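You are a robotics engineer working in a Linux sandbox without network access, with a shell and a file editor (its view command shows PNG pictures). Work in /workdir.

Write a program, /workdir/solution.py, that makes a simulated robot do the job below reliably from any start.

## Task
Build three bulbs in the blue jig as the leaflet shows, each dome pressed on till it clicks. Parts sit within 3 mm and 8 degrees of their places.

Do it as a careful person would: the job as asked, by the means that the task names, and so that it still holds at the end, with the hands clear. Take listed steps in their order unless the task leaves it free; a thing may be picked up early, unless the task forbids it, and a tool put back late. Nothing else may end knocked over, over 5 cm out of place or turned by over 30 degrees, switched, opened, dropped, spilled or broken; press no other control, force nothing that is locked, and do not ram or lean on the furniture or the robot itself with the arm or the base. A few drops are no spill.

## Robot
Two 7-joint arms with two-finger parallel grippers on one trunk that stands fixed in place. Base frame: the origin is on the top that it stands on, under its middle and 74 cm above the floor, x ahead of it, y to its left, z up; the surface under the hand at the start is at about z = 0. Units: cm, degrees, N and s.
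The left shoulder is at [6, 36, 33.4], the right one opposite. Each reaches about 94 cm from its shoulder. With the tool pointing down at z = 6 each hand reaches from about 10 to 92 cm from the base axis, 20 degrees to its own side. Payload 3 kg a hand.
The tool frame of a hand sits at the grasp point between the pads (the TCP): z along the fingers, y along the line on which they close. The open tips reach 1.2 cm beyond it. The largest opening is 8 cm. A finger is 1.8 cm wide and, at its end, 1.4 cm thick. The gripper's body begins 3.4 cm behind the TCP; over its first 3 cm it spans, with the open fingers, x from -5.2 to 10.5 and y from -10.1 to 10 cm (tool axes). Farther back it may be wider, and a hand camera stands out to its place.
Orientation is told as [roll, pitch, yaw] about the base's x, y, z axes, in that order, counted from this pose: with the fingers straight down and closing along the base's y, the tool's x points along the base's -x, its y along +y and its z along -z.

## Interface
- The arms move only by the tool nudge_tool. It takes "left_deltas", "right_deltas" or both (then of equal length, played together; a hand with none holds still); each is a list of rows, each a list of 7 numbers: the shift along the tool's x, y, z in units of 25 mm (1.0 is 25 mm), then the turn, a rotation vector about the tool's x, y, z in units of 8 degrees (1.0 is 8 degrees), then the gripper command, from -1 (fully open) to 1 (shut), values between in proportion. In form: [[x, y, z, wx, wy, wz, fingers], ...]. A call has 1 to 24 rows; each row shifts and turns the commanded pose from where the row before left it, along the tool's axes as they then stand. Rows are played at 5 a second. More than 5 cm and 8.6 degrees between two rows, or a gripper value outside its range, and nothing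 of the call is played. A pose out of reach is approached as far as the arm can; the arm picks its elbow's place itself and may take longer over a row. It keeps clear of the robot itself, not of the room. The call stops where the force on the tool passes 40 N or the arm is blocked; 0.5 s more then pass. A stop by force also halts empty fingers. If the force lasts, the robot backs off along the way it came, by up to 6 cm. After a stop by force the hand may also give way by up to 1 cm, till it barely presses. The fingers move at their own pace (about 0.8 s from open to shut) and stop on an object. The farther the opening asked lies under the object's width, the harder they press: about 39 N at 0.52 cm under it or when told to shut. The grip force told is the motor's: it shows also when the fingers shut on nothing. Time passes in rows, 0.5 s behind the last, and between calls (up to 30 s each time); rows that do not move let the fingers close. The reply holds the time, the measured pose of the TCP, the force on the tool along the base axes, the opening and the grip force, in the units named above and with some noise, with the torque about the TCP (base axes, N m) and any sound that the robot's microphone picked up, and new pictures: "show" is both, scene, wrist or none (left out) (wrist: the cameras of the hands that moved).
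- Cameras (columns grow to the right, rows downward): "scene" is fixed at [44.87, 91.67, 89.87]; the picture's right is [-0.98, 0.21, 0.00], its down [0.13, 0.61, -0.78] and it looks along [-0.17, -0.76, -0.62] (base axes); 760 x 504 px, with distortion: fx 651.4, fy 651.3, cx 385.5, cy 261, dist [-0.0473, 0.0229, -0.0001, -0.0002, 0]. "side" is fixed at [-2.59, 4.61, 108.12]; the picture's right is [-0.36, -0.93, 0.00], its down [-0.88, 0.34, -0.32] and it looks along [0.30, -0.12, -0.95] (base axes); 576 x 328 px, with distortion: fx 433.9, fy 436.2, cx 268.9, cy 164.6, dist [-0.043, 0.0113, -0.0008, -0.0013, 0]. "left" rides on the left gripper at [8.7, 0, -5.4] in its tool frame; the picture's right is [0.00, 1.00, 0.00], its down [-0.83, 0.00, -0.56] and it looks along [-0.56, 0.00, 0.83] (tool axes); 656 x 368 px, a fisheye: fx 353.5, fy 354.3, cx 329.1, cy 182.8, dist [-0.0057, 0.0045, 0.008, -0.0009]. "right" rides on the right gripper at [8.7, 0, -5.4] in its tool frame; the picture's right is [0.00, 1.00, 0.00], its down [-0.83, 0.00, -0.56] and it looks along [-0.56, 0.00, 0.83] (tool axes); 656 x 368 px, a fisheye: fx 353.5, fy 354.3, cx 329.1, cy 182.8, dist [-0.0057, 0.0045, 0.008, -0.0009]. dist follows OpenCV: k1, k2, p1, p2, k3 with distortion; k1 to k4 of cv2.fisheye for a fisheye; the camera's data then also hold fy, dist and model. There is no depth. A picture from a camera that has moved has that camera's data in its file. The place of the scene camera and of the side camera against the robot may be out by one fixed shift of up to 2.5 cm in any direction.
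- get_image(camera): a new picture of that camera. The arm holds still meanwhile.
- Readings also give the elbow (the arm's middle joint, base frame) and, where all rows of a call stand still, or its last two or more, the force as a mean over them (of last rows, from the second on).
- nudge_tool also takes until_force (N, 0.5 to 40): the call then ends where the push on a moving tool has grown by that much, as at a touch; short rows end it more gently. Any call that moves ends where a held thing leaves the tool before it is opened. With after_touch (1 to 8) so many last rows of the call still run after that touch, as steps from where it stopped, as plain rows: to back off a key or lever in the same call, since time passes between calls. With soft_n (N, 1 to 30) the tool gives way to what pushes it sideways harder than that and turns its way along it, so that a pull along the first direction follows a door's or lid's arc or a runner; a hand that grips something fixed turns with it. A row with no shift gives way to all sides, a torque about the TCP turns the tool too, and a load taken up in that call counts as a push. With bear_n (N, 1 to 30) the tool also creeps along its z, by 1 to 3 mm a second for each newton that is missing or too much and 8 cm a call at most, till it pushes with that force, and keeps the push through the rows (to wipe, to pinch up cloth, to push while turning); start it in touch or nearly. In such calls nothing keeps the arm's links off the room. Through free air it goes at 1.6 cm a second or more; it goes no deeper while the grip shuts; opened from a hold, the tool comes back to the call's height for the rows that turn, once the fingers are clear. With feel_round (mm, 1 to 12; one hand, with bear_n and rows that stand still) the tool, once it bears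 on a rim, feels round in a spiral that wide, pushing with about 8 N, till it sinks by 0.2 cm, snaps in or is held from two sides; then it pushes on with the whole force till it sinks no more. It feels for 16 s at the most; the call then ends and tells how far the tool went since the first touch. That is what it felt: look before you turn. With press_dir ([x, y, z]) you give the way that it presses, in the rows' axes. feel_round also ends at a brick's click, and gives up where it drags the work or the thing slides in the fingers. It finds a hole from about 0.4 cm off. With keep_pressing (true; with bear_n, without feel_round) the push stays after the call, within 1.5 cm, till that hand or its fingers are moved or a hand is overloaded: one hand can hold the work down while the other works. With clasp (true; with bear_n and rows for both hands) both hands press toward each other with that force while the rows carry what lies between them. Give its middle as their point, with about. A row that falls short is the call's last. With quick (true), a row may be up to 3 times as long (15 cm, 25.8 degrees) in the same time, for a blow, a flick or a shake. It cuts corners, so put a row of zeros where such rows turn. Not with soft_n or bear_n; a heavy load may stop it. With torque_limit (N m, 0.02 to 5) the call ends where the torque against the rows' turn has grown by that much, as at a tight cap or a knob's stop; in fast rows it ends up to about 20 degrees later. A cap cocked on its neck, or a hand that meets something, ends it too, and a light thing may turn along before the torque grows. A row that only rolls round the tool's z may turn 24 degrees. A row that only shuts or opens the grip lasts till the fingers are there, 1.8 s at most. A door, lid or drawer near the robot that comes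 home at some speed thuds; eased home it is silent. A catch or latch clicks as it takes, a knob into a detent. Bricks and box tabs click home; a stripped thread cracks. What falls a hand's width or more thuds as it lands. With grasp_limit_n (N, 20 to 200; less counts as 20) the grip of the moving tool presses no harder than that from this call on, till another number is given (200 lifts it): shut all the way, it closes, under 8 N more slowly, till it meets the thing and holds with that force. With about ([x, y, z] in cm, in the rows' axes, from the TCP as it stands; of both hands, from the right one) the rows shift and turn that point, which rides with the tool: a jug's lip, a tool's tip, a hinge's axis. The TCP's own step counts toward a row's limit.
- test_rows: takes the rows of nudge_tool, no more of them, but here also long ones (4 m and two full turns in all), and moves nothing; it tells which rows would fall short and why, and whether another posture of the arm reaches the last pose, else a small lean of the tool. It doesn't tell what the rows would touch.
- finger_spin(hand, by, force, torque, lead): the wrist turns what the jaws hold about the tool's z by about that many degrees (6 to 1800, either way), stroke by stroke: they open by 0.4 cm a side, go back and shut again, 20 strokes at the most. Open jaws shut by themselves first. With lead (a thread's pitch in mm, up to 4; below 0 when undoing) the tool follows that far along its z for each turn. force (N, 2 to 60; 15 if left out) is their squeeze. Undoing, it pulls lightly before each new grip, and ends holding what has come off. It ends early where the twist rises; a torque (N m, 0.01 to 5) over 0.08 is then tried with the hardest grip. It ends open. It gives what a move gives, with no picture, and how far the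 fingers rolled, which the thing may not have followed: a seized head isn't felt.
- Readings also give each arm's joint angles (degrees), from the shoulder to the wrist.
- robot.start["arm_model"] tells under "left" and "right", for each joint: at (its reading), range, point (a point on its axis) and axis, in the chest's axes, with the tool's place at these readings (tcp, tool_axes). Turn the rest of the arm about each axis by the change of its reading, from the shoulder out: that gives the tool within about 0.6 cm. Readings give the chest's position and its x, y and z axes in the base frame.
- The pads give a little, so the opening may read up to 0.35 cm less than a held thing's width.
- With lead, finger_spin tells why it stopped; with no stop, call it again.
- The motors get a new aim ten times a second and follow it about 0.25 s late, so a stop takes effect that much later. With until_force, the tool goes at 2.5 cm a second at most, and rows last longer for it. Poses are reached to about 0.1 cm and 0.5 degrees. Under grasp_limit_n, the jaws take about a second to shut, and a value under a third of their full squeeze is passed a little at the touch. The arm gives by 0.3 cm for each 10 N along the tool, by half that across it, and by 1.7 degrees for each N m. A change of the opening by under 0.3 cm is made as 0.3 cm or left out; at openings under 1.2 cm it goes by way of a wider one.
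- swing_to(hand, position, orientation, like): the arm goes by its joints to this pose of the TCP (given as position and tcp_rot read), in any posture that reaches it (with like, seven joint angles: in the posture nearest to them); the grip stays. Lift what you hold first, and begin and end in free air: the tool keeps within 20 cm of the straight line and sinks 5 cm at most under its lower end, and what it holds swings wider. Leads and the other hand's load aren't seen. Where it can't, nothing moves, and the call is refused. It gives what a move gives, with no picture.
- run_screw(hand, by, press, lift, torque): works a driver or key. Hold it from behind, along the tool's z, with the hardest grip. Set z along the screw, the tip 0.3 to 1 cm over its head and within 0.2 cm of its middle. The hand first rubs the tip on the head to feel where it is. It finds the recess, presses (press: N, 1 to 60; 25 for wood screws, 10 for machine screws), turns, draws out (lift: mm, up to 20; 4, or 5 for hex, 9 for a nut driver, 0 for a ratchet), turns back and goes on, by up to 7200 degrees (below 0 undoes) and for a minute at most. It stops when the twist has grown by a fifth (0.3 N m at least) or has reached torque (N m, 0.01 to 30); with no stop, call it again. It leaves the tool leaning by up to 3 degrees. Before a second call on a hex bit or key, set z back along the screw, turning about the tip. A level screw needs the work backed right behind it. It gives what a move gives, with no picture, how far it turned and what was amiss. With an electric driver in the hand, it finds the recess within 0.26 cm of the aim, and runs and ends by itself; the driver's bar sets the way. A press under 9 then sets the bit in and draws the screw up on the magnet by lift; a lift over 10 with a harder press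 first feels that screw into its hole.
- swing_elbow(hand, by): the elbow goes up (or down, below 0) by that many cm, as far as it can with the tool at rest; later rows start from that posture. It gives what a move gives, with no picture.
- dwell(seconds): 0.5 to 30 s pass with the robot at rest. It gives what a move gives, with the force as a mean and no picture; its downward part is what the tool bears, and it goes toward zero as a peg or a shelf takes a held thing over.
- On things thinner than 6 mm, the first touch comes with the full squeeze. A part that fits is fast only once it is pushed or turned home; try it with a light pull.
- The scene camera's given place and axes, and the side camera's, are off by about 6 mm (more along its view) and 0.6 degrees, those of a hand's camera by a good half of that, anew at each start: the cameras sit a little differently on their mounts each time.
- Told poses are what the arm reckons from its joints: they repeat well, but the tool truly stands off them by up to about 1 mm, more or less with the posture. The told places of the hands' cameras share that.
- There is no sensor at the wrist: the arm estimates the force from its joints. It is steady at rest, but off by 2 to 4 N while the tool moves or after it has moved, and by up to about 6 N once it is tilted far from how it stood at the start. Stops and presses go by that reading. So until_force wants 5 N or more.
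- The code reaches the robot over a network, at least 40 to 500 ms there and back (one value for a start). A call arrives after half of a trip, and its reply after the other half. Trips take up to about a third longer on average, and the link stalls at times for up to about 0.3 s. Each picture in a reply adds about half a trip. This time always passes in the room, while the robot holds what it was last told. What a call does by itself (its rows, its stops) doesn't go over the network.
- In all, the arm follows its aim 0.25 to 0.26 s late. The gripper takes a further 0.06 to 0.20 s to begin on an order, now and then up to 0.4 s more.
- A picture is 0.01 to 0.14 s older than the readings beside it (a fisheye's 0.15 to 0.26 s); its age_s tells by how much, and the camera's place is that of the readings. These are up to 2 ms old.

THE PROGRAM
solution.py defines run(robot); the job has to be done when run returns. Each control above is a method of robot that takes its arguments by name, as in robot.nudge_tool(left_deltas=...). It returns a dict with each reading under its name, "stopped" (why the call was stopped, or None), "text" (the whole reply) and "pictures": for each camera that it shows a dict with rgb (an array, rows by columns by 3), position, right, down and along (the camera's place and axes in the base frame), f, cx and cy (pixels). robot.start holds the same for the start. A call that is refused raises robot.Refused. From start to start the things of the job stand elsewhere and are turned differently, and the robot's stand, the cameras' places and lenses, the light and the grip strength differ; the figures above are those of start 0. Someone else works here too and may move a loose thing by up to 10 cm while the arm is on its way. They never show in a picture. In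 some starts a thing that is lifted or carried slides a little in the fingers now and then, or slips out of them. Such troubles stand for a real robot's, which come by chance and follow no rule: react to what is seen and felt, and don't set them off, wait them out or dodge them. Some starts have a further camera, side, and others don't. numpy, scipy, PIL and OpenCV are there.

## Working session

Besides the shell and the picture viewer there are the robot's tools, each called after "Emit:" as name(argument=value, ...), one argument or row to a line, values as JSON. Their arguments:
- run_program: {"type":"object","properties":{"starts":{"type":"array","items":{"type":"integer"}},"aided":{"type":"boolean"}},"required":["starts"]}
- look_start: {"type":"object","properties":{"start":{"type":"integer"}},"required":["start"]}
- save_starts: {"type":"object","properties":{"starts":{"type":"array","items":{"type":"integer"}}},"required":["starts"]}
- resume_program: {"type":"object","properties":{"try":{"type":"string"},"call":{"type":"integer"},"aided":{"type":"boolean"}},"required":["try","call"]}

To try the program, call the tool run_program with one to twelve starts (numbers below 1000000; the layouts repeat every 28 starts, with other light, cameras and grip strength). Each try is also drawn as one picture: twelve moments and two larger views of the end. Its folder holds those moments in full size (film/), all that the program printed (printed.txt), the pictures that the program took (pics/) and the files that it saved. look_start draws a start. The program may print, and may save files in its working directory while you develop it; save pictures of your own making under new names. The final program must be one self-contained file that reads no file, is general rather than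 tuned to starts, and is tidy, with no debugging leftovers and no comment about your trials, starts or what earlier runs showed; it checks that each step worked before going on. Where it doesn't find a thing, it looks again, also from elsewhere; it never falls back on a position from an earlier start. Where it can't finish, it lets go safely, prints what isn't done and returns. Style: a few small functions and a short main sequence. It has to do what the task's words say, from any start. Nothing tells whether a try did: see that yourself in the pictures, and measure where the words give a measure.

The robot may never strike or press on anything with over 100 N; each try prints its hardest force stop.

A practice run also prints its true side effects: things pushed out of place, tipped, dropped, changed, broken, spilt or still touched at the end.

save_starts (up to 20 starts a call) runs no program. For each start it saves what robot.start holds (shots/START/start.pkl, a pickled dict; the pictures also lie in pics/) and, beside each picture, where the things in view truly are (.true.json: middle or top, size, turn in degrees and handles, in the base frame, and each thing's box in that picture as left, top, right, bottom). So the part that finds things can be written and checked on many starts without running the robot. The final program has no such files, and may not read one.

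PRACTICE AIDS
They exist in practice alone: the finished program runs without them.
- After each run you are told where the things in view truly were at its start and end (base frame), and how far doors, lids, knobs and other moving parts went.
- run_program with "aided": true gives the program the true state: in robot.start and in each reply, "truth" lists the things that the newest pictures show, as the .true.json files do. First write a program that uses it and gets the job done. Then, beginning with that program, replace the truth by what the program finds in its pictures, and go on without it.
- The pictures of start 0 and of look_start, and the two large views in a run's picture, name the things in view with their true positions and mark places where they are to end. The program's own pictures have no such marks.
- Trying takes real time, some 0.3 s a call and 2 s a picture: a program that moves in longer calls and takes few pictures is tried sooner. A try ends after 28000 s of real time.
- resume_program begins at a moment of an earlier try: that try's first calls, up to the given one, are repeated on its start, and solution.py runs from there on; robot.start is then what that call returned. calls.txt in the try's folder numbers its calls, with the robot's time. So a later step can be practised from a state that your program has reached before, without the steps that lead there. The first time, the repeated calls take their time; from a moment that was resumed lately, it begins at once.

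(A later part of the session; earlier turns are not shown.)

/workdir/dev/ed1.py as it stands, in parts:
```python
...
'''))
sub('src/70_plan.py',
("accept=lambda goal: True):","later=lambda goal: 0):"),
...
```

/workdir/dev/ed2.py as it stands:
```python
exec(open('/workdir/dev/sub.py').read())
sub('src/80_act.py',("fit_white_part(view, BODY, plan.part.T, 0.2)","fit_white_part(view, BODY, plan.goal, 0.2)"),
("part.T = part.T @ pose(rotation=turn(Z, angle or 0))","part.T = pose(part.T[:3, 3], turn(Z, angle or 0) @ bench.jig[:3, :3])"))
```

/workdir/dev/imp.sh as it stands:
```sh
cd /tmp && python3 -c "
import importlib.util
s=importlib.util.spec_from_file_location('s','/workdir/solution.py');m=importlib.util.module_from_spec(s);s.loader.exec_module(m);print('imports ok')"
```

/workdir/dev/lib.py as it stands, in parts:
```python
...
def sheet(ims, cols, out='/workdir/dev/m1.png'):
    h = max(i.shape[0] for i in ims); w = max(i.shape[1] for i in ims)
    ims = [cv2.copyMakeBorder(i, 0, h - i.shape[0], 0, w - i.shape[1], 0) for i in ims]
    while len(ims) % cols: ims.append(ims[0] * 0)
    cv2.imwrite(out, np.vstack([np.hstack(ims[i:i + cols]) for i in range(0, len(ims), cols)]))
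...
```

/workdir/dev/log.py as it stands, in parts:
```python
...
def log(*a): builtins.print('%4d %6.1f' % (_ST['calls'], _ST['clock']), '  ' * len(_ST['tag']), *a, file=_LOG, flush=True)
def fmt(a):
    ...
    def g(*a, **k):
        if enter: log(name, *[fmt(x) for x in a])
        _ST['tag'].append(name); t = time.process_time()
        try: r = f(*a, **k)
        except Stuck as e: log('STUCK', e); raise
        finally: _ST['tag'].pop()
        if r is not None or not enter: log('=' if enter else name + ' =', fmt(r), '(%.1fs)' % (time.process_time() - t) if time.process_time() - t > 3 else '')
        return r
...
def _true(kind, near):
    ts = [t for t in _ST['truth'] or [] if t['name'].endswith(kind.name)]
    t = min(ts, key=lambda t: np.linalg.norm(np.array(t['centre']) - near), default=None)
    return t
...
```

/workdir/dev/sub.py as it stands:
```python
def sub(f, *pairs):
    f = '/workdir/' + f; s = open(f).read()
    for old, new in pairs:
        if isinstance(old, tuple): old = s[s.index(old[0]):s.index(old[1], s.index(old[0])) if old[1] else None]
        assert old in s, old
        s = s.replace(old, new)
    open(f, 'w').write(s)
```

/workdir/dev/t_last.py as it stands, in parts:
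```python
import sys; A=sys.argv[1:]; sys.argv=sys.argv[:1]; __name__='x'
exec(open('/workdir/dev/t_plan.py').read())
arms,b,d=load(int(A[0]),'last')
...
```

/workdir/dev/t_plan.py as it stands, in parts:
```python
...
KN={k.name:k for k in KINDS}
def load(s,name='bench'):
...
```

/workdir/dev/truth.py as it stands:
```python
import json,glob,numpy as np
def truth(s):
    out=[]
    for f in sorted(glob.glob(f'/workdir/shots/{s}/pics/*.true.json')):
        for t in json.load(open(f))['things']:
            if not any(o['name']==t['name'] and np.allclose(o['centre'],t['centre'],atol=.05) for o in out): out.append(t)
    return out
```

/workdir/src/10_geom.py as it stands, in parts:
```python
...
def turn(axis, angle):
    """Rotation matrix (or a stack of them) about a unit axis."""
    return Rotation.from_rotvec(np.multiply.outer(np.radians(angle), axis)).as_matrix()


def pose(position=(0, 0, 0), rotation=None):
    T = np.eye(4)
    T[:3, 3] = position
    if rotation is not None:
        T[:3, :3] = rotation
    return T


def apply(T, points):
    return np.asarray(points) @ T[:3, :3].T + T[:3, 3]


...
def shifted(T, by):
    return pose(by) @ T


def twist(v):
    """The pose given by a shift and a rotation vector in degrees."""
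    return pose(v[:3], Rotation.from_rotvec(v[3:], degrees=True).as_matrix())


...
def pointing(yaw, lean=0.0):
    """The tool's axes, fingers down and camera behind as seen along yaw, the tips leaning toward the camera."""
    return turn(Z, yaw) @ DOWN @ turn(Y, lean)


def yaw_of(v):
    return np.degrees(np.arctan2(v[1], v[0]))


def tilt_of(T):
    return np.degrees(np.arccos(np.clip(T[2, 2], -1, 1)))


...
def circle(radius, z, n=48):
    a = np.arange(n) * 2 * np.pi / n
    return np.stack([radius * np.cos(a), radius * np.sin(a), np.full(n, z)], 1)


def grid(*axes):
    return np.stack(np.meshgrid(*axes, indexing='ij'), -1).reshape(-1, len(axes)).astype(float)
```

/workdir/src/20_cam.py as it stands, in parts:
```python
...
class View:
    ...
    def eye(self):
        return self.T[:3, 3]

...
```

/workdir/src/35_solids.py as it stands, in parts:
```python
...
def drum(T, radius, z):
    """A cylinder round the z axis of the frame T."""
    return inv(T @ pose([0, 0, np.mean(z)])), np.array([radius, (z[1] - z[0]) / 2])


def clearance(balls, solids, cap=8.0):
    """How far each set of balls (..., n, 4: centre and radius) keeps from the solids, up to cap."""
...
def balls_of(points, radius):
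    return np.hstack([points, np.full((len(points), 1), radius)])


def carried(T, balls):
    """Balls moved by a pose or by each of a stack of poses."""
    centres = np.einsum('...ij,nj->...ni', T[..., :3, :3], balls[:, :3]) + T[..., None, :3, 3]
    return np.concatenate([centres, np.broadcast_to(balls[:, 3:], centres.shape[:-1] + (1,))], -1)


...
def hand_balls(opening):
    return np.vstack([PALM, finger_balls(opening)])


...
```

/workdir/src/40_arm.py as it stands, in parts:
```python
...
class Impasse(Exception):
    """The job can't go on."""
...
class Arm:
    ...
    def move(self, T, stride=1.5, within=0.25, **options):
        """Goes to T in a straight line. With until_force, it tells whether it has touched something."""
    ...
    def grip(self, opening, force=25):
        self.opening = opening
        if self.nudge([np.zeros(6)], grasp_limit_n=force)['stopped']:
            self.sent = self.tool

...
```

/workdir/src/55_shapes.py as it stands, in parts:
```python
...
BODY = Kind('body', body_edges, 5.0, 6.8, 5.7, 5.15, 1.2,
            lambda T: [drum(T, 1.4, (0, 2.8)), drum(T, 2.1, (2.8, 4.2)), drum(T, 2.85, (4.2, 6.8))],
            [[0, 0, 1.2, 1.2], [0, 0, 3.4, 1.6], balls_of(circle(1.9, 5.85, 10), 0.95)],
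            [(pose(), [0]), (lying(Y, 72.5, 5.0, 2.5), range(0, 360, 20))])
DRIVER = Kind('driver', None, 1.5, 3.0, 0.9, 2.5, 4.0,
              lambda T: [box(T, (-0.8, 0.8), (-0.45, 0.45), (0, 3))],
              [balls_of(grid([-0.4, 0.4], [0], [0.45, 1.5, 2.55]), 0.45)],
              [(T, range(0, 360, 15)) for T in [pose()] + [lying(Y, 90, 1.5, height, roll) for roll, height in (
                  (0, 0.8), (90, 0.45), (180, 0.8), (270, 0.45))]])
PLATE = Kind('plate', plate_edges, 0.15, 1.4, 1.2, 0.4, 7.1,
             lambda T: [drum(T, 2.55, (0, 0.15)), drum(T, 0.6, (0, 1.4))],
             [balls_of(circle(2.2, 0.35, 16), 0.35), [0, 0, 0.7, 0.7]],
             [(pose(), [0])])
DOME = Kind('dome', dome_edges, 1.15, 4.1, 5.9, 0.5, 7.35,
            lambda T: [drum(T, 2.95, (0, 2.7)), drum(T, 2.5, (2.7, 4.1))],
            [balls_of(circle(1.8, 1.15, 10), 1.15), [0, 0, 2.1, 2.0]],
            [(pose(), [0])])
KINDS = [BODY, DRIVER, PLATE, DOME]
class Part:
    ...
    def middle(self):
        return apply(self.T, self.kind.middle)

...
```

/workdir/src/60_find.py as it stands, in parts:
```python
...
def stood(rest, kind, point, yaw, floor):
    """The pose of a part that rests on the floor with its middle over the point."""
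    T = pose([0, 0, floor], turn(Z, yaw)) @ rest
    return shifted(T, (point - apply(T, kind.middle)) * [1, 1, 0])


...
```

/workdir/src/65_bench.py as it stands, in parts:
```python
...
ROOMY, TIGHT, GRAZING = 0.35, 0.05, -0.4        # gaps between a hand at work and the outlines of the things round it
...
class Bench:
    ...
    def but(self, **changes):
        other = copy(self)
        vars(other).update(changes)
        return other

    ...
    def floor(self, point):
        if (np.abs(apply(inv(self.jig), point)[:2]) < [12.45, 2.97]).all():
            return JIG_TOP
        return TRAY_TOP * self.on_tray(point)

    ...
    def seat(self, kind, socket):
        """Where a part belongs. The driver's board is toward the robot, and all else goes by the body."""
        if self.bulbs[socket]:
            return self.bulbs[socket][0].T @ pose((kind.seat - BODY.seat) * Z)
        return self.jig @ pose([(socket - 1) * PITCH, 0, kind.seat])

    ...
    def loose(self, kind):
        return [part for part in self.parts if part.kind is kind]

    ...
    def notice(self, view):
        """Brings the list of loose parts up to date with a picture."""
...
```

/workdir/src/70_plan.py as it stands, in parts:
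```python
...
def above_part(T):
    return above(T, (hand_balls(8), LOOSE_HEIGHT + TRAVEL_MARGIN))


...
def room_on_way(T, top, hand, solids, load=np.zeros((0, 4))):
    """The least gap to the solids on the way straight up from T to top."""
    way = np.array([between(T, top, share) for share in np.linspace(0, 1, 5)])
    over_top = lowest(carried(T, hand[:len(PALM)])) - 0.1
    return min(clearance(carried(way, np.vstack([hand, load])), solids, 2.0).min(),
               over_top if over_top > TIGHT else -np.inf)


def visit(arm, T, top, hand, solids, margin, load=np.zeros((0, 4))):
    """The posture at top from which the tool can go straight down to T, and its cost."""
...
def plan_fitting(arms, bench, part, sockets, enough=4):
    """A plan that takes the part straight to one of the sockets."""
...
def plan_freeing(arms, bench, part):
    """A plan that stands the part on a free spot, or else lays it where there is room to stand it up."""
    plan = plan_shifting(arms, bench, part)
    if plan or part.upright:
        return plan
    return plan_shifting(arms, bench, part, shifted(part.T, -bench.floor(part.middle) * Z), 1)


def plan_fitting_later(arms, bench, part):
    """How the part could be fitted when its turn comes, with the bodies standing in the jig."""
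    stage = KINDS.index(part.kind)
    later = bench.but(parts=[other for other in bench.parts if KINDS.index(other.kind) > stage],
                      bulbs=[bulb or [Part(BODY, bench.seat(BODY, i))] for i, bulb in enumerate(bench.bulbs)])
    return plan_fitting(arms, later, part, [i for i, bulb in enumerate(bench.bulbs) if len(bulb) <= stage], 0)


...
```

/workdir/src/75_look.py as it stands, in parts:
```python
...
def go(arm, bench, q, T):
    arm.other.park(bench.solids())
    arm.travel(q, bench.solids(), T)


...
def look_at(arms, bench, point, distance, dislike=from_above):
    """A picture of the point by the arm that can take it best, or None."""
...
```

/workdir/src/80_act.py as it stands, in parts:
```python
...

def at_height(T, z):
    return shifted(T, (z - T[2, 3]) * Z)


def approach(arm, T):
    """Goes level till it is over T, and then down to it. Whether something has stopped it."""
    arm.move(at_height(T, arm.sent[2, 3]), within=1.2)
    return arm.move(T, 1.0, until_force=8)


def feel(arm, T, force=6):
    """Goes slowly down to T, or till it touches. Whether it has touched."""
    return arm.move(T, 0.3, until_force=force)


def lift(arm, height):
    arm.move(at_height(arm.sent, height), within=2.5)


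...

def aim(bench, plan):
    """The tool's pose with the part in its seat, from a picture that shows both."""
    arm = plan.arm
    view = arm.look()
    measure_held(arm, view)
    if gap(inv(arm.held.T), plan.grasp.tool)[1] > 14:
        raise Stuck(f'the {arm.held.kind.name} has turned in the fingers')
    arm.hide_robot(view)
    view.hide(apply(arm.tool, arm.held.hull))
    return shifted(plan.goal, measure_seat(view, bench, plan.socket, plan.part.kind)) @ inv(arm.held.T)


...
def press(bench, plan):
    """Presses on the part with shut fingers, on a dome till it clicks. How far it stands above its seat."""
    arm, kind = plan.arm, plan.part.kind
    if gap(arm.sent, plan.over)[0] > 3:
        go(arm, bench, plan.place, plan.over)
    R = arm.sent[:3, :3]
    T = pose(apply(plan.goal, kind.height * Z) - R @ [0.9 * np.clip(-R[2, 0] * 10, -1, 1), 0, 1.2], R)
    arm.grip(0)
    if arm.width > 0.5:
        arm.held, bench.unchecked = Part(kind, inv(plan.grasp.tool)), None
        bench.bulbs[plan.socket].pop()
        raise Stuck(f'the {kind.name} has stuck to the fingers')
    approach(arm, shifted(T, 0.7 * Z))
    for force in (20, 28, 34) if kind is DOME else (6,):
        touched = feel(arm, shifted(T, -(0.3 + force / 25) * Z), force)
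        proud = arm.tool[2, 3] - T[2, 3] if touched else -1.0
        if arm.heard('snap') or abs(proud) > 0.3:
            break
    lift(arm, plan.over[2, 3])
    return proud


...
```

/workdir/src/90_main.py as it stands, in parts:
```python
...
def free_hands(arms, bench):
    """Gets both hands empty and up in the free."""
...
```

```bash
cd /workdir && cat > dev/t_mc.py <<'EOF'
# Monte Carlo: a part is moved / toppled at random; is there a plan for it?
import sys; A=sys.argv[1:]; sys.argv=sys.argv[:1]; __name__='x'
exec(open('/workdir/dev/t_plan.py').read())
def scatter(b,rng,kind,lie):
    part=b.loose(kind)[rng.integers(len(b.loose(kind)))]
    rest=kind.rests[1+rng.integers(len(kind.rests)-1)][0] if lie else np.eye(4)
    if lie and kind is DRIVER: rest=kind.rests[rng.choice([2,4,4,2,1,3])][0]
    solids=b.solids([part])+[drum(pose(a.base),7.5,(0,15)) for a in arms]
    for _ in range(50):
        yaw=rng.uniform(0,360); d=turn(Z,rng.uniform(0,360))@X; far=rng.uniform(4,10); ok=None
        for s in np.arange(0,far,0.2):
            p=part.middle+s*d; T=stood(rest,kind,p,yaw,0); 
            fl=[b.floor(c) for c in carried(T,kind.balls)[:,:3]]
            if min(fl)==max(fl): T=shifted(T,fl[0]*Z)
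            free=clearance(carried(shifted(T,.1*Z),kind.balls),solids)>0
            if free: ok=T
            elif ok is not None: break
        if ok is not None: part.T=ok; return part
out=[]
for s in map(int,A[1:]):
    rng=np.random.default_rng(s+int(A[0]))
    arms,b0,d=load(s); row=[]
    for kind,lie in [(BODY,1)]*4+[(DRIVER,1)]*2+[(DOME,0),(PLATE,0),(DRIVER,0),(BODY,0)]:
        b=b0.but(parts=[Part(p.kind,p.T) for p in b0.parts]); b.bulbs=[[],[],[]]
        if not b.loose(kind): continue
        part=scatter(b,rng,kind,lie)
        if part is None: continue
        if kind is not BODY:
            b.parts=[p for p in b.parts if KINDS.index(p.kind)>=KINDS.index(kind)]; b.bulbs=[[Part(BODY,b.seat(BODY,i))] for i in range(3)]
        res='X'; t=time.process_time()
        if plan_fitting(arms,b,part,[0,1,2],0): res='f'
        else:
            for name,bb in (('',b),('n',b.but(parts=[part]))):
                for m,c in ((ROOMY,'r'),(TIGHT,'t'),(GRAZING,'g')):
                    if res=='X' and plan_freeing(arms,bb.but(margin=m),part): res=name+c
        row.append(kind.name[:2]+'_'*lie+res)
        if res=='X':
            row[-1]+=str(part.middle[:2].round()-[0,round(b.jig[1,3])])
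            pickle.dump((s,[(p.kind.name,p.T) for p in b.parts],b.parts.index(part),kind is not BODY),open(f'/workdir/dev/mc/{s}_{A[0]}_{len(row)}.pkl','wb'))
    print(s%28,b0.jig[1,3].round(),' '.join(row),flush=True)
EOF
mkdir -p dev/mc; (python3 dev/t_mc.py 0 $(seq 56 69) > /tmp/mc1.txt 2>&1 &); timeout 560 python3 dev/t_mc.py 0 $(seq 70 79) 81 82 83 > /tmp/mc2.txt 2>&1; cat /tmp/mc1.txt /tmp/mc2.txt
```

```text
0 -13.0 bo_r bo_r bo_X[22. 44.] bo_r dr_r dr_r dof plf drg bof
1 -23.0 bo_r bo_r bo_r bo_r dr_X[ 9. 45.] dr_r doX[13. -5.] plf drf bof
2 7.0 bo_r bo_r bo_X[57. 21.] bo_r dr_r dr_r dof plr drf bof
3 -3.0 bo_r bo_r bo_r bo_r dr_r dr_r dof plf drf bof
4 -13.0 bo_r bo_r bo_r bo_r dr_r dr_r dof plX[ 16. -25.] drf bof
5 -18.0 bo_r bo_r bo_r bo_g dr_r dr_g dof plf drf bof
6 -43.0 bo_r bo_X[49. -2.] bo_r bo_r dr_X[33. -3.] dr_X[34.  0.] dof plf drr bof
7 7.0 bo_r bo_r bo_t bo_r dr_r dr_r dof plf drt bof
14 2.0 bo_r bo_X[22. 34.] bo_r bo_r dr_X[42. -7.] dr_r dof plf drf bof
15 -38.0 bo_X[ 5. 12.] bo_X[47. 10.] bo_r bo_r dr_r dr_r dof plf drf bof
16 -43.0 bo_X[ 4. 30.] bo_r bo_r bo_g dr_r dr_r dof plf drf bof
17 -13.0 bo_t bo_X[48. 13.] bo_r bo_r dr_r dr_r dof plf drr bof
18 -58.0 bo_nr bo_r bo_r bo_r dr_X[34.  3.] dr_X[28.  7.] dof plf drf bof
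19 -43.0 bo_r bo_r bo_X[20. 19.] bo_r dr_r dr_r dof plf drf bof
20 -23.0 bo_r bo_r bo_r bo_r dr_r dr_t dof plX[24. -7.] drf bof
21 14.0 bo_nr bo_X[18. 20.] bo_r bo_r dr_r dr_r dof plf drr bof
22 -13.0 bo_r bo_r bo_r bo_r dr_r dr_g dor plf drr bof
23 -3.0 bo_r bo_r bo_r bo_r dr_r dr_X[26.  7.] dof plf drf bof
25 -13.0 bo_r bo_r bo_g bo_g dr_r dr_r dof plf drr bof
26 -5.0 bo_r bo_r bo_r bo_r dr_r dr_X[13. 35.] dof plf drf bof
27 -23.0 bo_r bo_r bo_r bo_r dr_nt dr_r dof plf drf bof
```

```bash
cd /workdir && cat > dev/t_mcv.py <<'EOF'
import sys; A=sys.argv[1:]; sys.argv=sys.argv[:1]; __name__='x'
exec(open('/workdir/dev/t_plan.py').read())
def mcload(f):
    s,parts,i,later=pickle.load(open(f,'rb')); arms,b,d=load(s)
    b.parts=[Part(KN[n],T) for n,T in parts]; b.bulbs=[[Part(BODY,b.seat(BODY,k))] if later else [] for k in range(3)]
    return arms,b,b.parts[i]
def topview(b,part,arms,extra=(),r=16,s=7):
    c=part.middle; g=grid(np.arange(-r,r,1/s),np.arange(-r,r,1/s),[0])*[-1,-1,0]+c*[1,1,0]; n=2*r*s
    im=np.full((n*n,3),255,np.uint8); sol=b.solids([part])+[drum(pose(a.base),7,(0,15)) for a in arms]
    for z,col in ((.2,225),(1,190),(2.3,150),(4,100),(7,50)):
        im[clearance(balls_of(g+z*Z,0)[:,None],sol)<0]=col
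    im[clearance(balls_of(g+Z,0)[:,None],arms[0].keep_out).round(1)==0]=(255,0,0)
    for ball in carried(part.T,part.kind.balls): im[np.linalg.norm(g[:,:2]-ball[:2],axis=1)<ball[3]]=(0,0,255)
    for p in extra: im[np.linalg.norm(g[:,:2]-p[:2],axis=1)<.4]=(0,180,0)
    return cv2.copyMakeBorder(im.reshape(n,n,3),2,2,2,2,0)
if A and A[0]=='all':
  ims=[]
  for f in sorted(glob.glob('/workdir/dev/mc/*.pkl')):
    arms,b,part=mcload(f); im=topview(b,part,arms); cv2.putText(im,os.path.basename(f)[:-4]+' '+part.kind.name,(4,14),0,.45,(0,100,0),1); ims.append(im)
  sheet(ims,6)
EOF
python3 dev/t_mcv.py all
```

```text
(no output)
```

View /workdir/dev/m1.png

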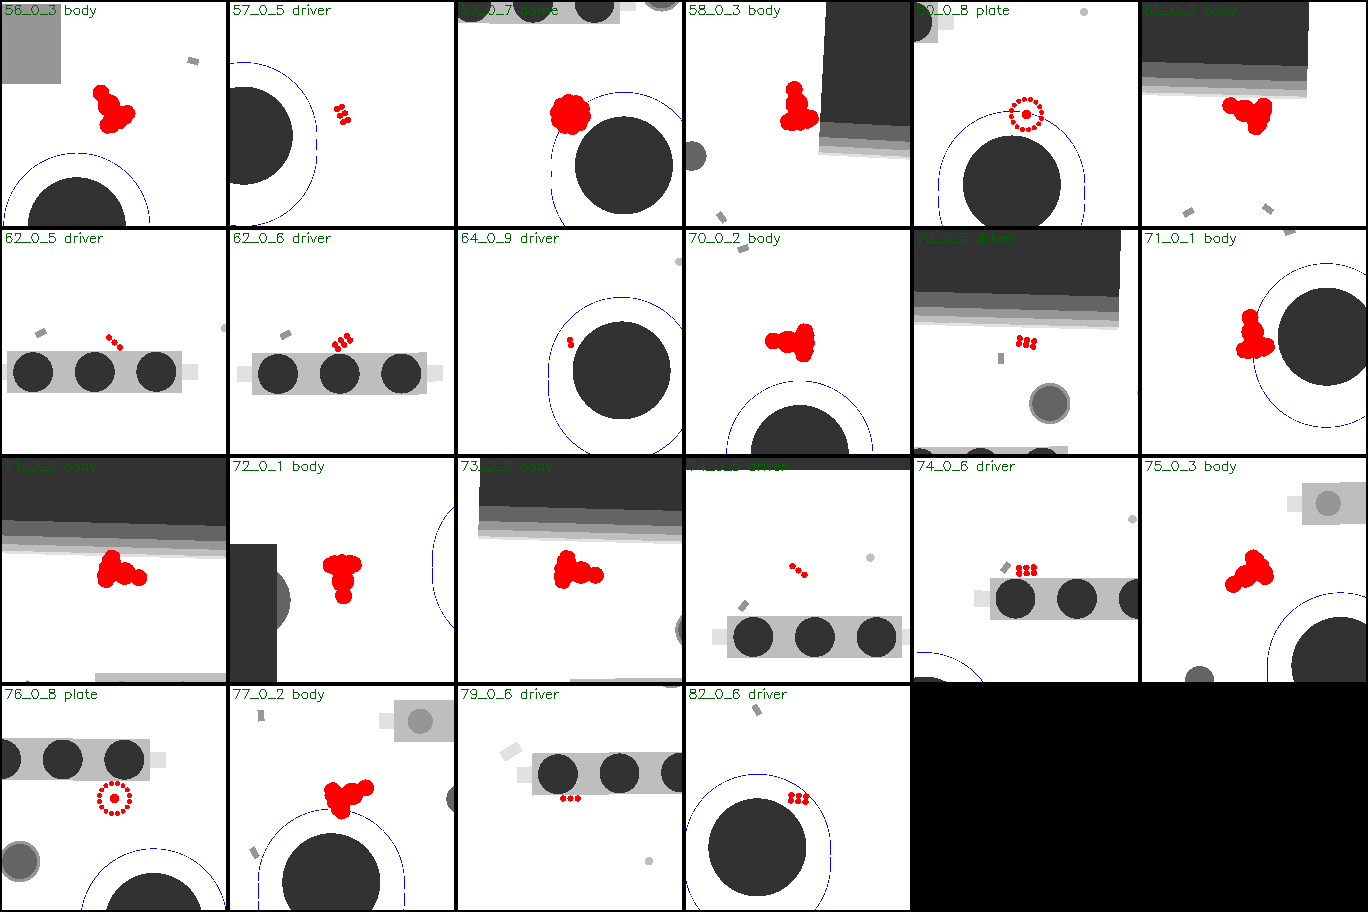

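```bash
cd /workdir && cat dev/log.py | cut -c1-260
```

```text
# ======== dev logging
import pickle, time, traceback, builtins
np.set_printoptions(precision=2, suppress=True, linewidth=220)
LIMIT = 2000
_LOG = open('log.txt', 'w'); _ST = {'clock': 0, 'truth': None, 'n': 0, 'calls': 0, 'tag': []}; _T0 = time.time()
def log(*a): builtins.print('%4d %6.1f' % (_ST['calls'], _ST['clock']), '  ' * len(_ST['tag']), *a, file=_LOG, flush=True)
def fmt(a):
    if isinstance(a, Part): return '<%s %s yaw%.0f tilt%.1f m%.2f d%.0f>' % (a.kind.name, a.T[:3, 3], yaw_of(a.T[:3, 0]), tilt_of(a.T), a.match, a.distance)
    if isinstance(a, Kind): return a.name
    if isinstance(a, Arm): return a.name
    if isinstance(a, Plan): return '<plan %s %s cost%.1f sock%s goal%s g%s>' % (a.arm.name, fmt(a.part), a.cost, a.socket, a.goal[:3, 3], rotvec(a.grasp.tool[:3, :3] @ DOWN).round())
    if isinstance(a, np.ndarray) and a.shape == (4, 4): return 'T%s%s' % (a[:3, 3], rotvec(a[:3, :3] if a[2, 2] > 0 else a[:3, :3] @ DOWN).round(1))
    if isinstance(a, (View, Bench)) or callable(a): return ''
    if isinstance(a, (list, tuple)): return '' if a and isinstance(a[0], (Arm, View)) else '[' + ' '.join(fmt(x) for x in a) + ']'
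    if isinstance(a, float): return '%.2f' % a
    return str(a)
def _wrap(name, enter):
    f = globals().get(name)
    if f is None: return
    def g(*a, **k):
        if enter: log(name, *[fmt(x) for x in a])
        _ST['tag'].append(name); t = time.process_time()
        try: r = f(*a, **k)
        except Stuck as e: log('STUCK', e); raise
        finally: _ST['tag'].pop()
        if r is not None or not enter: log('=' if enter else name + ' =', fmt(r), '(%.1fs)' % (time.process_time() - t) if time.process_time() - t > 3 else '')
        return r
    globals()[name] = g
for _n in 'find_jig calibrate search inspect pick set_down insert check recover put_aside'.split(): _wrap(_n, True)
for _n in 'fit_mount pocket_turn press'.split(): _wrap(_n, False)
_call = Arm.call
_TR = open('trace.txt', 'w'); _CALLS = open('calls.pkl', 'wb')
def _c(self, control, **a):
    q0 = self.joints
    if _ST['clock'] > LIMIT: raise SystemExit
    try: r = _call(self, control, **a)
    except Stuck as e:
        log('REFUSED', control, self.name, 'from', fmt(self.tool), q0, 'to', np.array(a.get('position')), np.array(a.get('like')), 'other', self.other.joints, 'w', self.width); raise
    _ST['calls'] += 1; _ST['clock'] = r.get('clock', _ST['clock'])
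    pickle.dump((control, a, {k: v for k, v in r.items() if k not in ('pictures', 'text')}), _CALLS); _CALLS.flush()
    rows = a.get(self.name + '_deltas')
    what = ('n%d g%.2f ' % (len(rows), 4 - 4 * rows[0][6]) + ' '.join('%s=%s' % (k[:5], v) for k, v in a.items() if 'deltas' not in k)) if rows else ('off%.0f' % np.abs(self.joints - a['like']).max() if 'like' in a else '')
    builtins.print('%4d %6.1f' % (_ST['calls'], _ST['clock']), '/'.join(_ST['tag'][-1:]), self.name[0], control[:5], what, fmt(self.tool), 'w%.2f' % self.width, 'F', self.told(self.name + '_ft_force').round(0), self.joints.round() if 'like' in a else '', str(r
    if r.get('stopped') or r.get('heard'): log('!', str(r.get('stopped'))[11:17], str(r.get('stopped'))[30:70].replace('the force on the tool changed', 'F'), r.get('heard') or '', self.tool[:3, 3], 'w', self.width, 'foot %.2f' % (self.tool @ self.held.T)[2, 3]
    if control == 'get_image':
        _ST['n'] += 1; tr = r.get('truth'); tr = tr['things'] if isinstance(tr, dict) else tr
        pickle.dump(dict(pic=r['pictures'][self.name], p=self.tool[:3, 3], R=self.tool[:3, :3], arm=self.name, w=self.width, truth=tr, q=self.joints, qo=self.other.joints,
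                         mount=self.mount, tag='/'.join(_ST['tag']), held=self.held and (self.held.kind.name, self.held.T)), open('v%03d.pkl' % _ST['n'], 'wb'))
        _ST['truth'] = tr
        log('pic', _ST['n'], self.name[0], fmt(self.tool))
    return r
Arm.call = _c
_run = run
def run(robot):
    try: _run(robot)
    except Exception: log(traceback.format_exc()); raise
    finally: log('real', time.time() - _T0, 'cpu', time.process_time())
_route = Arm.route
def _r2(self, goal, solids):
    try: return _route(self, goal, solids)
    except Stuck: log('NO ROUTE', self.name, self.joints, goal, self.chain.tool(np.array([self.joints, goal]))[:, :3, 3].ravel()); raise
Arm.route = _r2

def _true(kind, near):
    ts = [t for t in _ST['truth'] or [] if t['name'].endswith(kind.name)]
    t = min(ts, key=lambda t: np.linalg.norm(np.array(t['centre']) - near), default=None)
    return t
def _err(part, T):
    c = apply(T, part.kind.height / 2 * Z); t = _true(part.kind, c)
    if t is None: return np.full(3, np.nan), ''
    return c - t['centre'], 'tilt %.1f/%s yaw %.0f/%s' % (tilt_of(T), t.get('tilt'), yaw_of(T[:3, 0]), t.get('yaw'))
_refit = refit
def refit(view, bench, part):
    old = part.T; r = _refit(view, bench, part); e, n = _err(part, part.T)
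    log('REFIT', part.kind.name, r, 'moved', part.T[:3, 3] - old[:3, 3], 'err', e, n); return r
_mh = measure_held
def measure_held(arm, view):
    old = arm.held.T; _mh(arm, view); e, n = _err(arm.held, arm.tool @ arm.held.T); e0, _ = _err(arm.held, arm.tool @ old); _ST['he'] = e; _ST['R'] = arm.tool[:3, :3]
    log('HELD', arm.held.kind.name, 'm%.2f w%.2f' % (arm.held.match, arm.width), 'prior err', e0 @ _ST['R'], 'err', e @ _ST['R'], n)
_ms = measure_seat
def measure_seat(view, bench, socket, kind):
    r = _ms(view, bench, socket, kind); est = bench.seat(BODY, socket)[:3, 3] + r + 3.4 * Z
    t = _true(BODY, est) if bench.bulbs[socket] else None
    tc = np.array(t['centre']) if t else np.array([round(bench.jig[0, 3] - .2) + .2, round(bench.jig[1, 3]) - (socket - 1) * PITCH, 4.6])
    log('SEAT shift', r, 'err', (est - tc) @ _ST['R'], 'REL', (est - tc - _ST['he']) @ _ST['R']); return r
def _dump(name, arms, bench):
    P = lambda p: (p.kind.name, p.T, p.match, p.distance)
    pickle.dump(dict(jig=bench.jig,tray=bench.tray,fixed=bench.fixed,screens=bench.screens,seen=bench.seen,parts=[P(p) for p in bench.parts],bulbs=[[P(p) for p in b] for b in bench.bulbs],mounts=[a.mount for a in arms],failed=[a.failed for a in arms]),open(nam
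_cp = choose_plan
def choose_plan(arms, bench, kind):
    _dump('last.pkl', arms, bench); t = time.process_time(); r = _cp(arms, bench, kind)
    if time.process_time() - t > 15: log('NOTE plan%.0fs' % (time.process_time() - t))
    return r
_fa = fit_all
def fit_all(arms, bench, kind):
    if kind is BODY:
        _dump('bench.pkl', arms, bench)
    log('=====', kind.name, [len(bench.loose(k)) for k in KINDS]); _fa(arms, bench, kind)
```

```bash
cd /workdir && python3 - <<'EOF'
exec(open('/workdir/dev/sub.py').read())
sub('src/70_plan.py',
("def plan_fitting_later(",'''def touching(point, R):
    """The tool's pose with the lowest edge of the shut fingers at the point."""
    return pose(point - R @ [0.9 * np.clip(-R[2, 0] * 10, -1, 1), 0, 1.2], R)


def plan_dragging(arms, bench, part):
    """How shut fingers can draw the part out of a tight place: the arm, its posture, the tool's pose, the stroke."""
    solids, hand, balls = bench.solids([part]), hand_balls(0), carried(part.T, part.kind.balls)
    tops = balls[:, 2] + balls[:, 3]
    crown = np.r_[balls[tops > tops.max() - 0.1, :2].mean(0), tops.max()]
    strokes = circle(5, 0, 12)
    room = clearance(balls_of(at_height(part.T, 7)[:3, 3] + strokes, 0)[:, None], solids + arms[0].keep_out, 20.0)
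    for stroke in strokes[np.argsort(-room)[:5]]:
        if clearance(np.vstack([balls + [*(share * stroke[:2]), 0.2, 0] for share in (0.3, 0.6, 1)]), solids) < 0:
            continue
        poses = [touching(crown, pointing(*way)) for way in grid(range(0, 360, 15), [0, 20, -20, 35, -35, 50])]
        options = [(*visit(arm, T, above_part(T), hand, solids, TIGHT), arm, T) for T in poses for arm in arms
                   if room_on_way(T, shifted(T, stroke), hand, solids) > TIGHT]
        q, cost, arm, T = min(options, key=lambda option: option[1], default=[None] * 4)
        if q is not None:
            return arm, q, T, stroke
    return None


def plan_fitting_later('''))
sub('src/10_geom.py',("def twist(v):",'''def at_height(T, z):
    return shifted(T, (z - T[2, 3]) * Z)


def twist(v):'''))
sub('src/80_act.py',
('''def at_height(T, z):
    return shifted(T, (z - T[2, 3]) * Z)


''',''),
('''    R = arm.sent[:3, :3]
    T = pose(apply(plan.goal, kind.height * Z) - R @ [0.9 * np.clip(-R[2, 0] * 10, -1, 1), 0, 1.2], R)
''','''    T = touching(apply(plan.goal, kind.height * Z), arm.sent[:3, :3])
'''),
("def aim(bench, plan):",'''def drag(bench, part, arm, q, T, stroke):
    """Presses lightly on the part with shut fingers, and draws it along."""
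    arm.grip(0)
    go(arm, bench, q, above_part(T))
    part.inspected = False
    if approach(arm, shifted(T, 0.7 * Z)) or feel(arm, shifted(T, -0.5 * Z)):
        arm.move(shifted(arm.sent, -0.15 * Z))
        arm.move(shifted(arm.sent, stroke), 0.4, until_force=15)
    lift(arm, above_part(T)[2, 3])


def aim(bench, plan):'''))
EOF
cat > dev/x_drag.py <<'EOF'

_fa2 = fit_all
def fit_all(arms, bench, kind):
    def truth(part):
        view = look_at(arms, bench, part.middle, 26); t = _true(part.kind, part.middle); bench.notice(view)
        log('TRUTH', part.kind.name, t['centre'], t.get('yaw'), t.get('tilt'))
        return min(bench.loose(part.kind), key=lambda p: np.linalg.norm(p.middle - t['centre']))
    todo = [p for p in bench.parts if not p.upright] + bench.loose(PLATE)[:1] + bench.loose(DOME)[:1] + [p for p in bench.loose(DRIVER) if p.upright][:1] + [p for p in bench.loose(BODY) if p.upright][:1]
    for part in todo:
        for i in range(3 if not part.upright else 1):
            try:
                part = truth(part)
                plan = plan_dragging(arms, bench, part)
                log('DRAG', fmt(part), plan and (fmt(plan[2]), plan[3]))
                if plan: drag(bench, part, *plan)
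            except Stuck as e: log('STUCK', e); free_hands(arms, bench)
        part = truth(part)
    raise Impasse('test')
EOF
./mk.sh dev/log.py dev/x_drag.py && bash dev/imp.sh && cat >> dev/t_mcv.py <<'EOF'
if A and A[0]=='drag':
  for f in sorted(glob.glob('/workdir/dev/mc/*.pkl')):
    arms,b,part=mcload(f); t=time.process_time(); row=[]
    for i in range(3):
        p=plan_dragging(arms,b,part)
        if not p: row.append('none'); break
        row.append('%s%d/%d'%(p[0].name[0],yaw_of(p[3]),180-tilt_of(p[2]))); part.T=shifted(part.T,p[3]*(.5 if part.kind is BODY else 1))
        if plan_freeing(arms,b.but(margin=TIGHT),part): row.append('OK'); break
    print(os.path.basename(f),part.kind.name,row,'%.0fs'%(time.process_time()-t),flush=True)
EOF
timeout 500 python3 dev/t_mcv.py drag
```

```text
imports ok
56_0_3.pkl body ['r-59/35', 'OK'] 5s
57_0_5.pkl driver ['r-90/20', 'r-30/20', 'OK'] 4s
57_0_7.pkl dome ['none'] 4s
58_0_3.pkl body ['l90/0', 'l59/0', 'l90/0', 'OK'] 6s
60_0_8.pkl plate ['none'] 4s
62_0_2.pkl body ['r180/0', 'OK'] 1s
62_0_5.pkl driver ['r-30/50', 'r29/20', 'OK'] 3s
62_0_6.pkl driver ['r0/35', 'OK'] 1s
64_0_9.pkl driver ['none'] 4s
65_0_5.pkl driver ['r-120/20', 'r-120/20', 'r-90/20', 'OK'] 7s
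66_0_2.pkl body ['l90/0', 'OK'] 1s
66_0_3.pkl body ['l90/20', 'OK'] 1s
66_0_8.pkl plate ['none'] 4s
67_0_6.pkl driver ['l-59/0', 'OK'] 2s
68_0_6.pkl driver ['none'] 3s
68_0_8.pkl plate ['none'] 3s
69_0_3.pkl body ['none'] 4s
69_0_5.pkl driver ['r59/0', 'OK'] 4s
69_0_7.pkl dome ['none'] 3s
70_0_2.pkl body ['r-30/50', 'r-59/35', 'OK'] 4s
70_0_5.pkl driver ['r-90/0', 'r-120/0', 'OK'] 2s
71_0_1.pkl body ['none'] 3s
71_0_2.pkl body ['r180/0', 'r-120/0', 'OK'] 6s
72_0_1.pkl body ['l-150/0', 'OK'] 3s
73_0_2.pkl body ['r150/0', 'OK'] 2s
74_0_5.pkl driver ['r29/20', 'OK'] 3s
74_0_6.pkl driver ['none'] 1s
75_0_3.pkl body ['l29/20', 'OK'] 10s
76_0_8.pkl plate ['none'] 3s
77_0_2.pkl body ['none'] 5s
79_0_6.pkl driver ['none'] 3s
82_0_6.pkl driver ['none'] 3s
```

Emit:
run_program(
  starts=[191,153],
  aided=true,
)

```text
start 191: the program ran to its end; ended at 433 s after 199 calls; force stops 1, the hardest at 40 N; side effects: none; picture: runs/025_start191/film.png
truly, at the start (base frame, cm): bulb body middle [41.9, 32.2, 3.4], turned 151.0 degrees; bulb driver middle [38.0, 46.5, 1.5], turned -89.0 degrees; diode plate middle [16.7, -7.2, 0.7], turned 81.0 degrees; bulb body middle [10.8, 6.4, 3.4], turned 156.0 degrees; bulb driver middle [32.6, 12.4, 0.5], turned -150.0 degrees; diode plate middle [19.2, -38.1, 0.7], turned 48.0 degrees; bulb body middle [35.3, -10.0, 2.0], turned 111.0 degrees; bulb driver middle [22.7, 3.0, 1.5], turned -116.0 degrees; diode plate middle [23.1, -22.7, 0.7], turned 180.0 degrees; opal dome middle [44.3, -10.6, 2.1], turned 152.0 degrees; opal dome middle [41.3, -26.6, 2.1], turned 7.0 degrees; opal dome middle [32.9, -40.9, 2.1], turned 69.0 degrees; leaflet middle [61.5, -9.2, 13.3], turned -92.0 degrees
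truly, at the end (base frame, cm): bulb body middle [41.9, 32.2, 3.4], turned 151.0 degrees; bulb driver middle [38.0, 46.5, 1.5], turned -89.0 degrees; diode plate middle [16.7, -7.2, 0.7], turned 81.0 degrees; bulb body middle [10.8, 6.4, 3.4], turned 156.0 degrees; bulb driver middle [40.9, 4.6, 0.5], turned -149.0 degrees; diode plate middle [22.2, -40.0, 0.7], turned 48.0 degrees; bulb body middle [38.4, -15.8, 2.0], turned -110.0 degrees; bulb driver middle [20.2, -1.2, 1.5], turned -116.0 degrees; diode plate middle [23.1, -22.7, 0.7], turned 180.0 degrees; opal dome middle [44.3, -10.6, 2.1], turned 152.0 degrees; opal dome middle [41.3, -26.6, 2.1], turned 7.0 degrees; opal dome middle [34.5, -42.0, 2.1], turned 69.0 degrees
Not finished, as test: socket 1 lacks its body, driver, plate, dome; socket 2 lacks its body, driver, plate, dome; socket 3 lacks its body, driver, plate, dome.

start 153: the program ran to its end; ended at 293 s after 159 calls; force stops 1, the hardest at 40 N; side effects: none; picture: runs/025_start153/film.png
truly, at the start (base frame, cm): bulb body middle [16.7, -25.8, 3.4], turned 142.0 degrees; bulb driver middle [45.1, -12.5, 1.5], turned 96.0 degrees; diode plate middle [42.1, -39.6, 0.7], turned 73.0 degrees; bulb body middle [23.0, -4.7, 4.0], turned -153.0 degrees; bulb driver middle [39.9, -8.9, 1.5], turned 46.0 degrees; diode plate middle [26.1, -72.4, 0.7], turned -161.0 degrees; bulb body middle [40.1, -16.9, 2.0], turned 61.0 degrees; bulb driver middle [42.4, -13.1, 1.5], turned 83.0 degrees; diode plate middle [36.7, -77.0, 0.7], turned -18.0 degrees; opal dome middle [39.6, -27.9, 2.1], turned -106.0 degrees; opal dome middle [19.9, -42.7, 2.1], turned 40.0 degrees; opal dome middle [34.8, -60.2, 2.1],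 turned 147.0 degrees; leaflet middle [59.3, -31.5, 13.3], turned -93.0 degrees
truly, at the end (base frame, cm): bulb body middle [16.7, -25.8, 3.4], turned 142.0 degrees; bulb driver middle [45.1, -12.5, 1.5], turned 96.0 degrees; diode plate middle [42.1, -39.6, 0.7], turned 73.0 degrees; bulb body middle [23.0, -4.7, 4.0], turned -153.0 degrees; bulb driver middle [42.3, -4.8, 1.5], turned 46.0 degrees; diode plate middle [22.2, -72.6, 0.7], turned -162.0 degrees; bulb body middle [39.4, -20.5, 2.0], turned 87.0 degrees; bulb driver middle [42.4, -13.1, 1.5], turned 83.0 degrees; diode plate middle [36.7, -77.0, 0.7], turned -18.0 degrees; opal dome middle [39.6, -27.9, 2.1], turned -106.0 degrees; opal dome middle [34.9, -60.2, 2.1], turned 148.0 degrees
Not finished, as test: socket 1 lacks its body, driver, plate, dome; socket 2 lacks its body, driver, plate, dome; socket 3 lacks its body, driver, plate, dome.
```

```bash
cd /workdir && for s in 191 153; do grep -E "TRUTH|DRAG|STUCK|  !| ! |Trace|Error" runs/025_start$s/log.txt | cut -c1-190; done; grep -B4 -A3 "passed" runs/025_start*/trace.txt | cut -c1-190 | head -30
```

```text
  64  134.9  TRUTH body [35.3, -10.0, 2.0] 111.0 73
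  64  134.9  DRAG <body [ 32.8  -11.91   0.93] yaw38 tilt72.1 m0.79 d28> ('T[36.74 -8.85  6.68][  0.   0. -30.]', array([ 2.5 , -4.33,  0.  ]))
  69  150.4  ! row 5  F by as much  [36.82 -8.91  6.97] w 0.0 
  75  160.4  TRUTH body [36.1, -11.6, 2.0] 114.0 73
  75  160.4  DRAG <body [ 33.15 -12.72   0.94] yaw21 tilt72.2 m0.78 d28> ('T[ 37.8  -10.9    6.69][  0.   0. -30.]', array([ 2.5 , -4.33,  0.  ]))
  80  172.8  ! row 5  F by as much  [ 37.81 -10.9    6.95] w 0.0 
  86  183.0  TRUTH body [37.3, -13.3, 2.0] 130.0 72
  86  183.0  DRAG <body [ 34.21 -14.14   0.92] yaw15 tilt72.0 m0.78 d28> ('T[ 39.01 -12.84   6.68][ -0.  -0. -90.]', array([ 2.5 , -4.33,  0.  ]))
  91  195.9  ! row 5  F by as much  [ 39.06 -12.9    6.94] w 0.0 
  97  206.0  TRUTH body [38.4, -15.8, 2.0] -110.0 72
 100  211.4  TRUTH driver [32.6, 12.4, 0.5] -150.0 90
 100  211.4  DRAG <driver [33.31 11.14  0.45] yaw31 tilt90.0 m0.99 d27> ('T[32.53 12.42  2.1 ][ 0.  0. 90.]', array([ 4.33, -2.5 ,  0.  ]))
 108  238.2  ! row 5   F by as muc  [32.55 12.51  2.14] w 0.0 
 114  248.9  TRUTH driver [36.6, 10.1, 0.5] -150.0 90
 114  248.9  DRAG <driver [35.89 11.35  0.45] yaw-150 tilt90.0 m1.00 d26> ('T[36.64 10.05  2.1 ][ 0.  0. 90.]', array([ 4.33, -2.5 ,  0.  ]))
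 119  263.7  ! row 5   F by as muc  [36.66 10.07  2.1 ] w 0.0 
 121  267.2  ! row 8   the force on the tool passed its limit   [38.73  8.82  2.12] w 0.0 
 125  273.3  TRUTH driver [38.5, 8.9, 0.5] -149.0 90
 125  273.3  DRAG <driver [39.34  7.58  0.45] yaw31 tilt90.0 m1.00 d26> ('T[38.95  8.65  2.34][-26.1   7.  148. ]', array([ 2.5 , -4.33,  0.  ]))
 130  287.5  ! row 5   F by as muc  [38.98  8.68  2.38] w 0.0 
 136  298.4  TRUTH driver [40.9, 4.6, 0.5] -149.0 90
 139  304.9  TRUTH plate [19.2, -38.1, 0.7] 48.0 0
 139  304.9  DRAG <plate [ 19.21 -38.11  -0.01] yaw-0 tilt0.0 m1.00 d26> ('T[ 19.51 -37.94   2.85][-13.1  48.8  28.1]', array([ 4.33, -2.5 ,  0.  ]))
 148  328.4  ! row 5  F by as much  [ 19.51 -38.02   2.87] w 0.0 
 154  338.5  TRUTH plate [22.2, -40.0, 0.7] 48.0 0
 157  342.9  TRUTH dome [32.9, -40.9, 2.1] 69.0 0
 157  342.9  DRAG <dome [ 32.98 -40.83   0.01] yaw-0 tilt0.0 m1.00 d28> ('T[ 32.95 -40.86   5.6 ][-13.7  33.2  43.6]', array([ 4.33, -2.5 ,  0.  ]))
 162  355.1  ! row 5  F by as much  [ 32.93 -40.93   5.63] w 0.0 
 164  358.9  STUCK the left hand didn't get to its place
 168  364.2  TRUTH dome [34.5, -42.0, 2.1] 69.0 0
 171  369.9  TRUTH driver [22.7, 3.0, 1.5] -116.0 0
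 171  369.9  DRAG <driver [22.61  2.99  0.  ] yaw-115 tilt0.0 m0.82 d28> ('T[22.61  2.99  4.2 ][0. 0. 0.]', array([-2.5 , -4.33,  0.  ]))
 179  393.3  ! row 5   F by as muc  [22.65  3.01  4.24] w 0.0 
 185  404.0  TRUTH driver [20.2, -1.2, 1.5] -116.0 0
 188  408.7  TRUTH body [10.8, 6.4, 3.4] 156.0 0
 188  408.7  DRAG <body [10.81  6.39 -0.09] yaw0 tilt0.0 m0.97 d30> ('T[10.59  6.01  8.15][-10.5  18.1  59.4]', array([2.5 , 4.33, 0.  ]))
 197  424.3  TRUTH body [10.8, 6.4, 3.4] 156.0 0
  65  116.4  TRUTH body [40.1, -16.9, 2.0] 61.0 72
  65  116.4  DRAG <body [ 36.92 -16.86   0.92] yaw-2 tilt72.2 m0.78 d28> ('T[ 41.91 -17.04   6.67][ 0.  0. 15.]', array([ 4.33, -2.5 ,  0.  ]))
  70  130.3  ! row 5   F by as muc  [ 42.01 -17.01   6.94] w 0.0 
  76  138.8  TRUTH body [41.3, -17.5, 2.0] 70.0 72
  76  138.8  DRAG <body [ 38.11 -17.96   0.9 ] yaw7 tilt71.9 m0.78 d27> ('T[ 43.05 -17.33   6.67][ 0.  0. 15.]', array([ 4.33, -2.5 ,  0.  ]))
  81  149.1  ! row 4   F by as muc  [ 43.06 -17.35   6.95] w 0.0 
  87  157.6  TRUTH body [42.3, -19.3, 2.0] 91.0 72
  87  157.6  DRAG <body [ 39.18 -19.79   0.9 ] yaw8 tilt72.1 m0.77 d27> ('T[ 44.11 -19.07   6.66][  0.   0. -30.]', array([-4.33, -2.5 ,  0.  ]))
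  92  168.9  ! row 4   F by as muc  [ 44.16 -19.06   6.94] w 0.0 
  98  177.6  TRUTH body [39.4, -20.5, 2.0] 87.0 72
 102  184.2  TRUTH plate [26.1, -72.4, 0.7] -161.0 0
 102  184.2  DRAG <plate [ 26.12 -72.47   0.02] yaw-0 tilt0.0 m1.00 d26> ('T[ 26.12 -72.47   2.62][  0.   0. -15.]', array([-5.,  0.,  0.]))
 107  194.9  ! row 4   F by as muc  [ 26.12 -72.47   2.57] w 0.0 
 113  204.3  TRUTH plate [22.2, -72.6, 0.7] -162.0 0
 116  208.3  TRUTH dome [34.8, -60.2, 2.1] 147.0 0
 116  208.3  DRAG <dome [ 34.82 -60.27   0.  ] yaw-0 tilt0.0 m1.00 d27> ('T[ 34.82 -60.27   5.3 ][  0.   0. -30.]', array([ 4.33, -2.5 ,  0.  ]))
 121  219.2  ! row 5   F by as muc  [ 34.85 -60.3    5.28] w 0.0 
 123  221.0  ! row 2   the force on the tool passed its limit   [ 34.98 -60.32   5.26] w 0.0 
 127  225.9  TRUTH dome [34.9, -60.2, 2.1] 148.0 0
 131  231.6  TRUTH driver [39.9, -8.9, 1.5] 46.0 0
 131  231.6  DRAG <driver [39.93 -8.98  0.  ] yaw46 tilt0.0 m0.84 d27> ('T[39.93 -8.98  4.2 ][ 0.  0. 15.]', array([2.5 , 4.33, 0.  ]))
 136  244.4  ! row 5   F by as muc  [39.97 -8.9   4.18] w 0.0 
 142  253.3  TRUTH driver [42.3, -4.8, 1.5] 46.0 0
 145  257.9  TRUTH body [23.0, -4.7, 4.0] -153.0 0
 145  257.9  DRAG <body [23.04 -4.76  0.54] yaw0 tilt0.0 m0.93 d31> ('T[23.04 -4.76  8.54][  0.   0. -30.]', array([-5.,  0.,  0.]))
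 157  285.2  TRUTH body [23.0, -4.7, 4.0] -153.0 0
```

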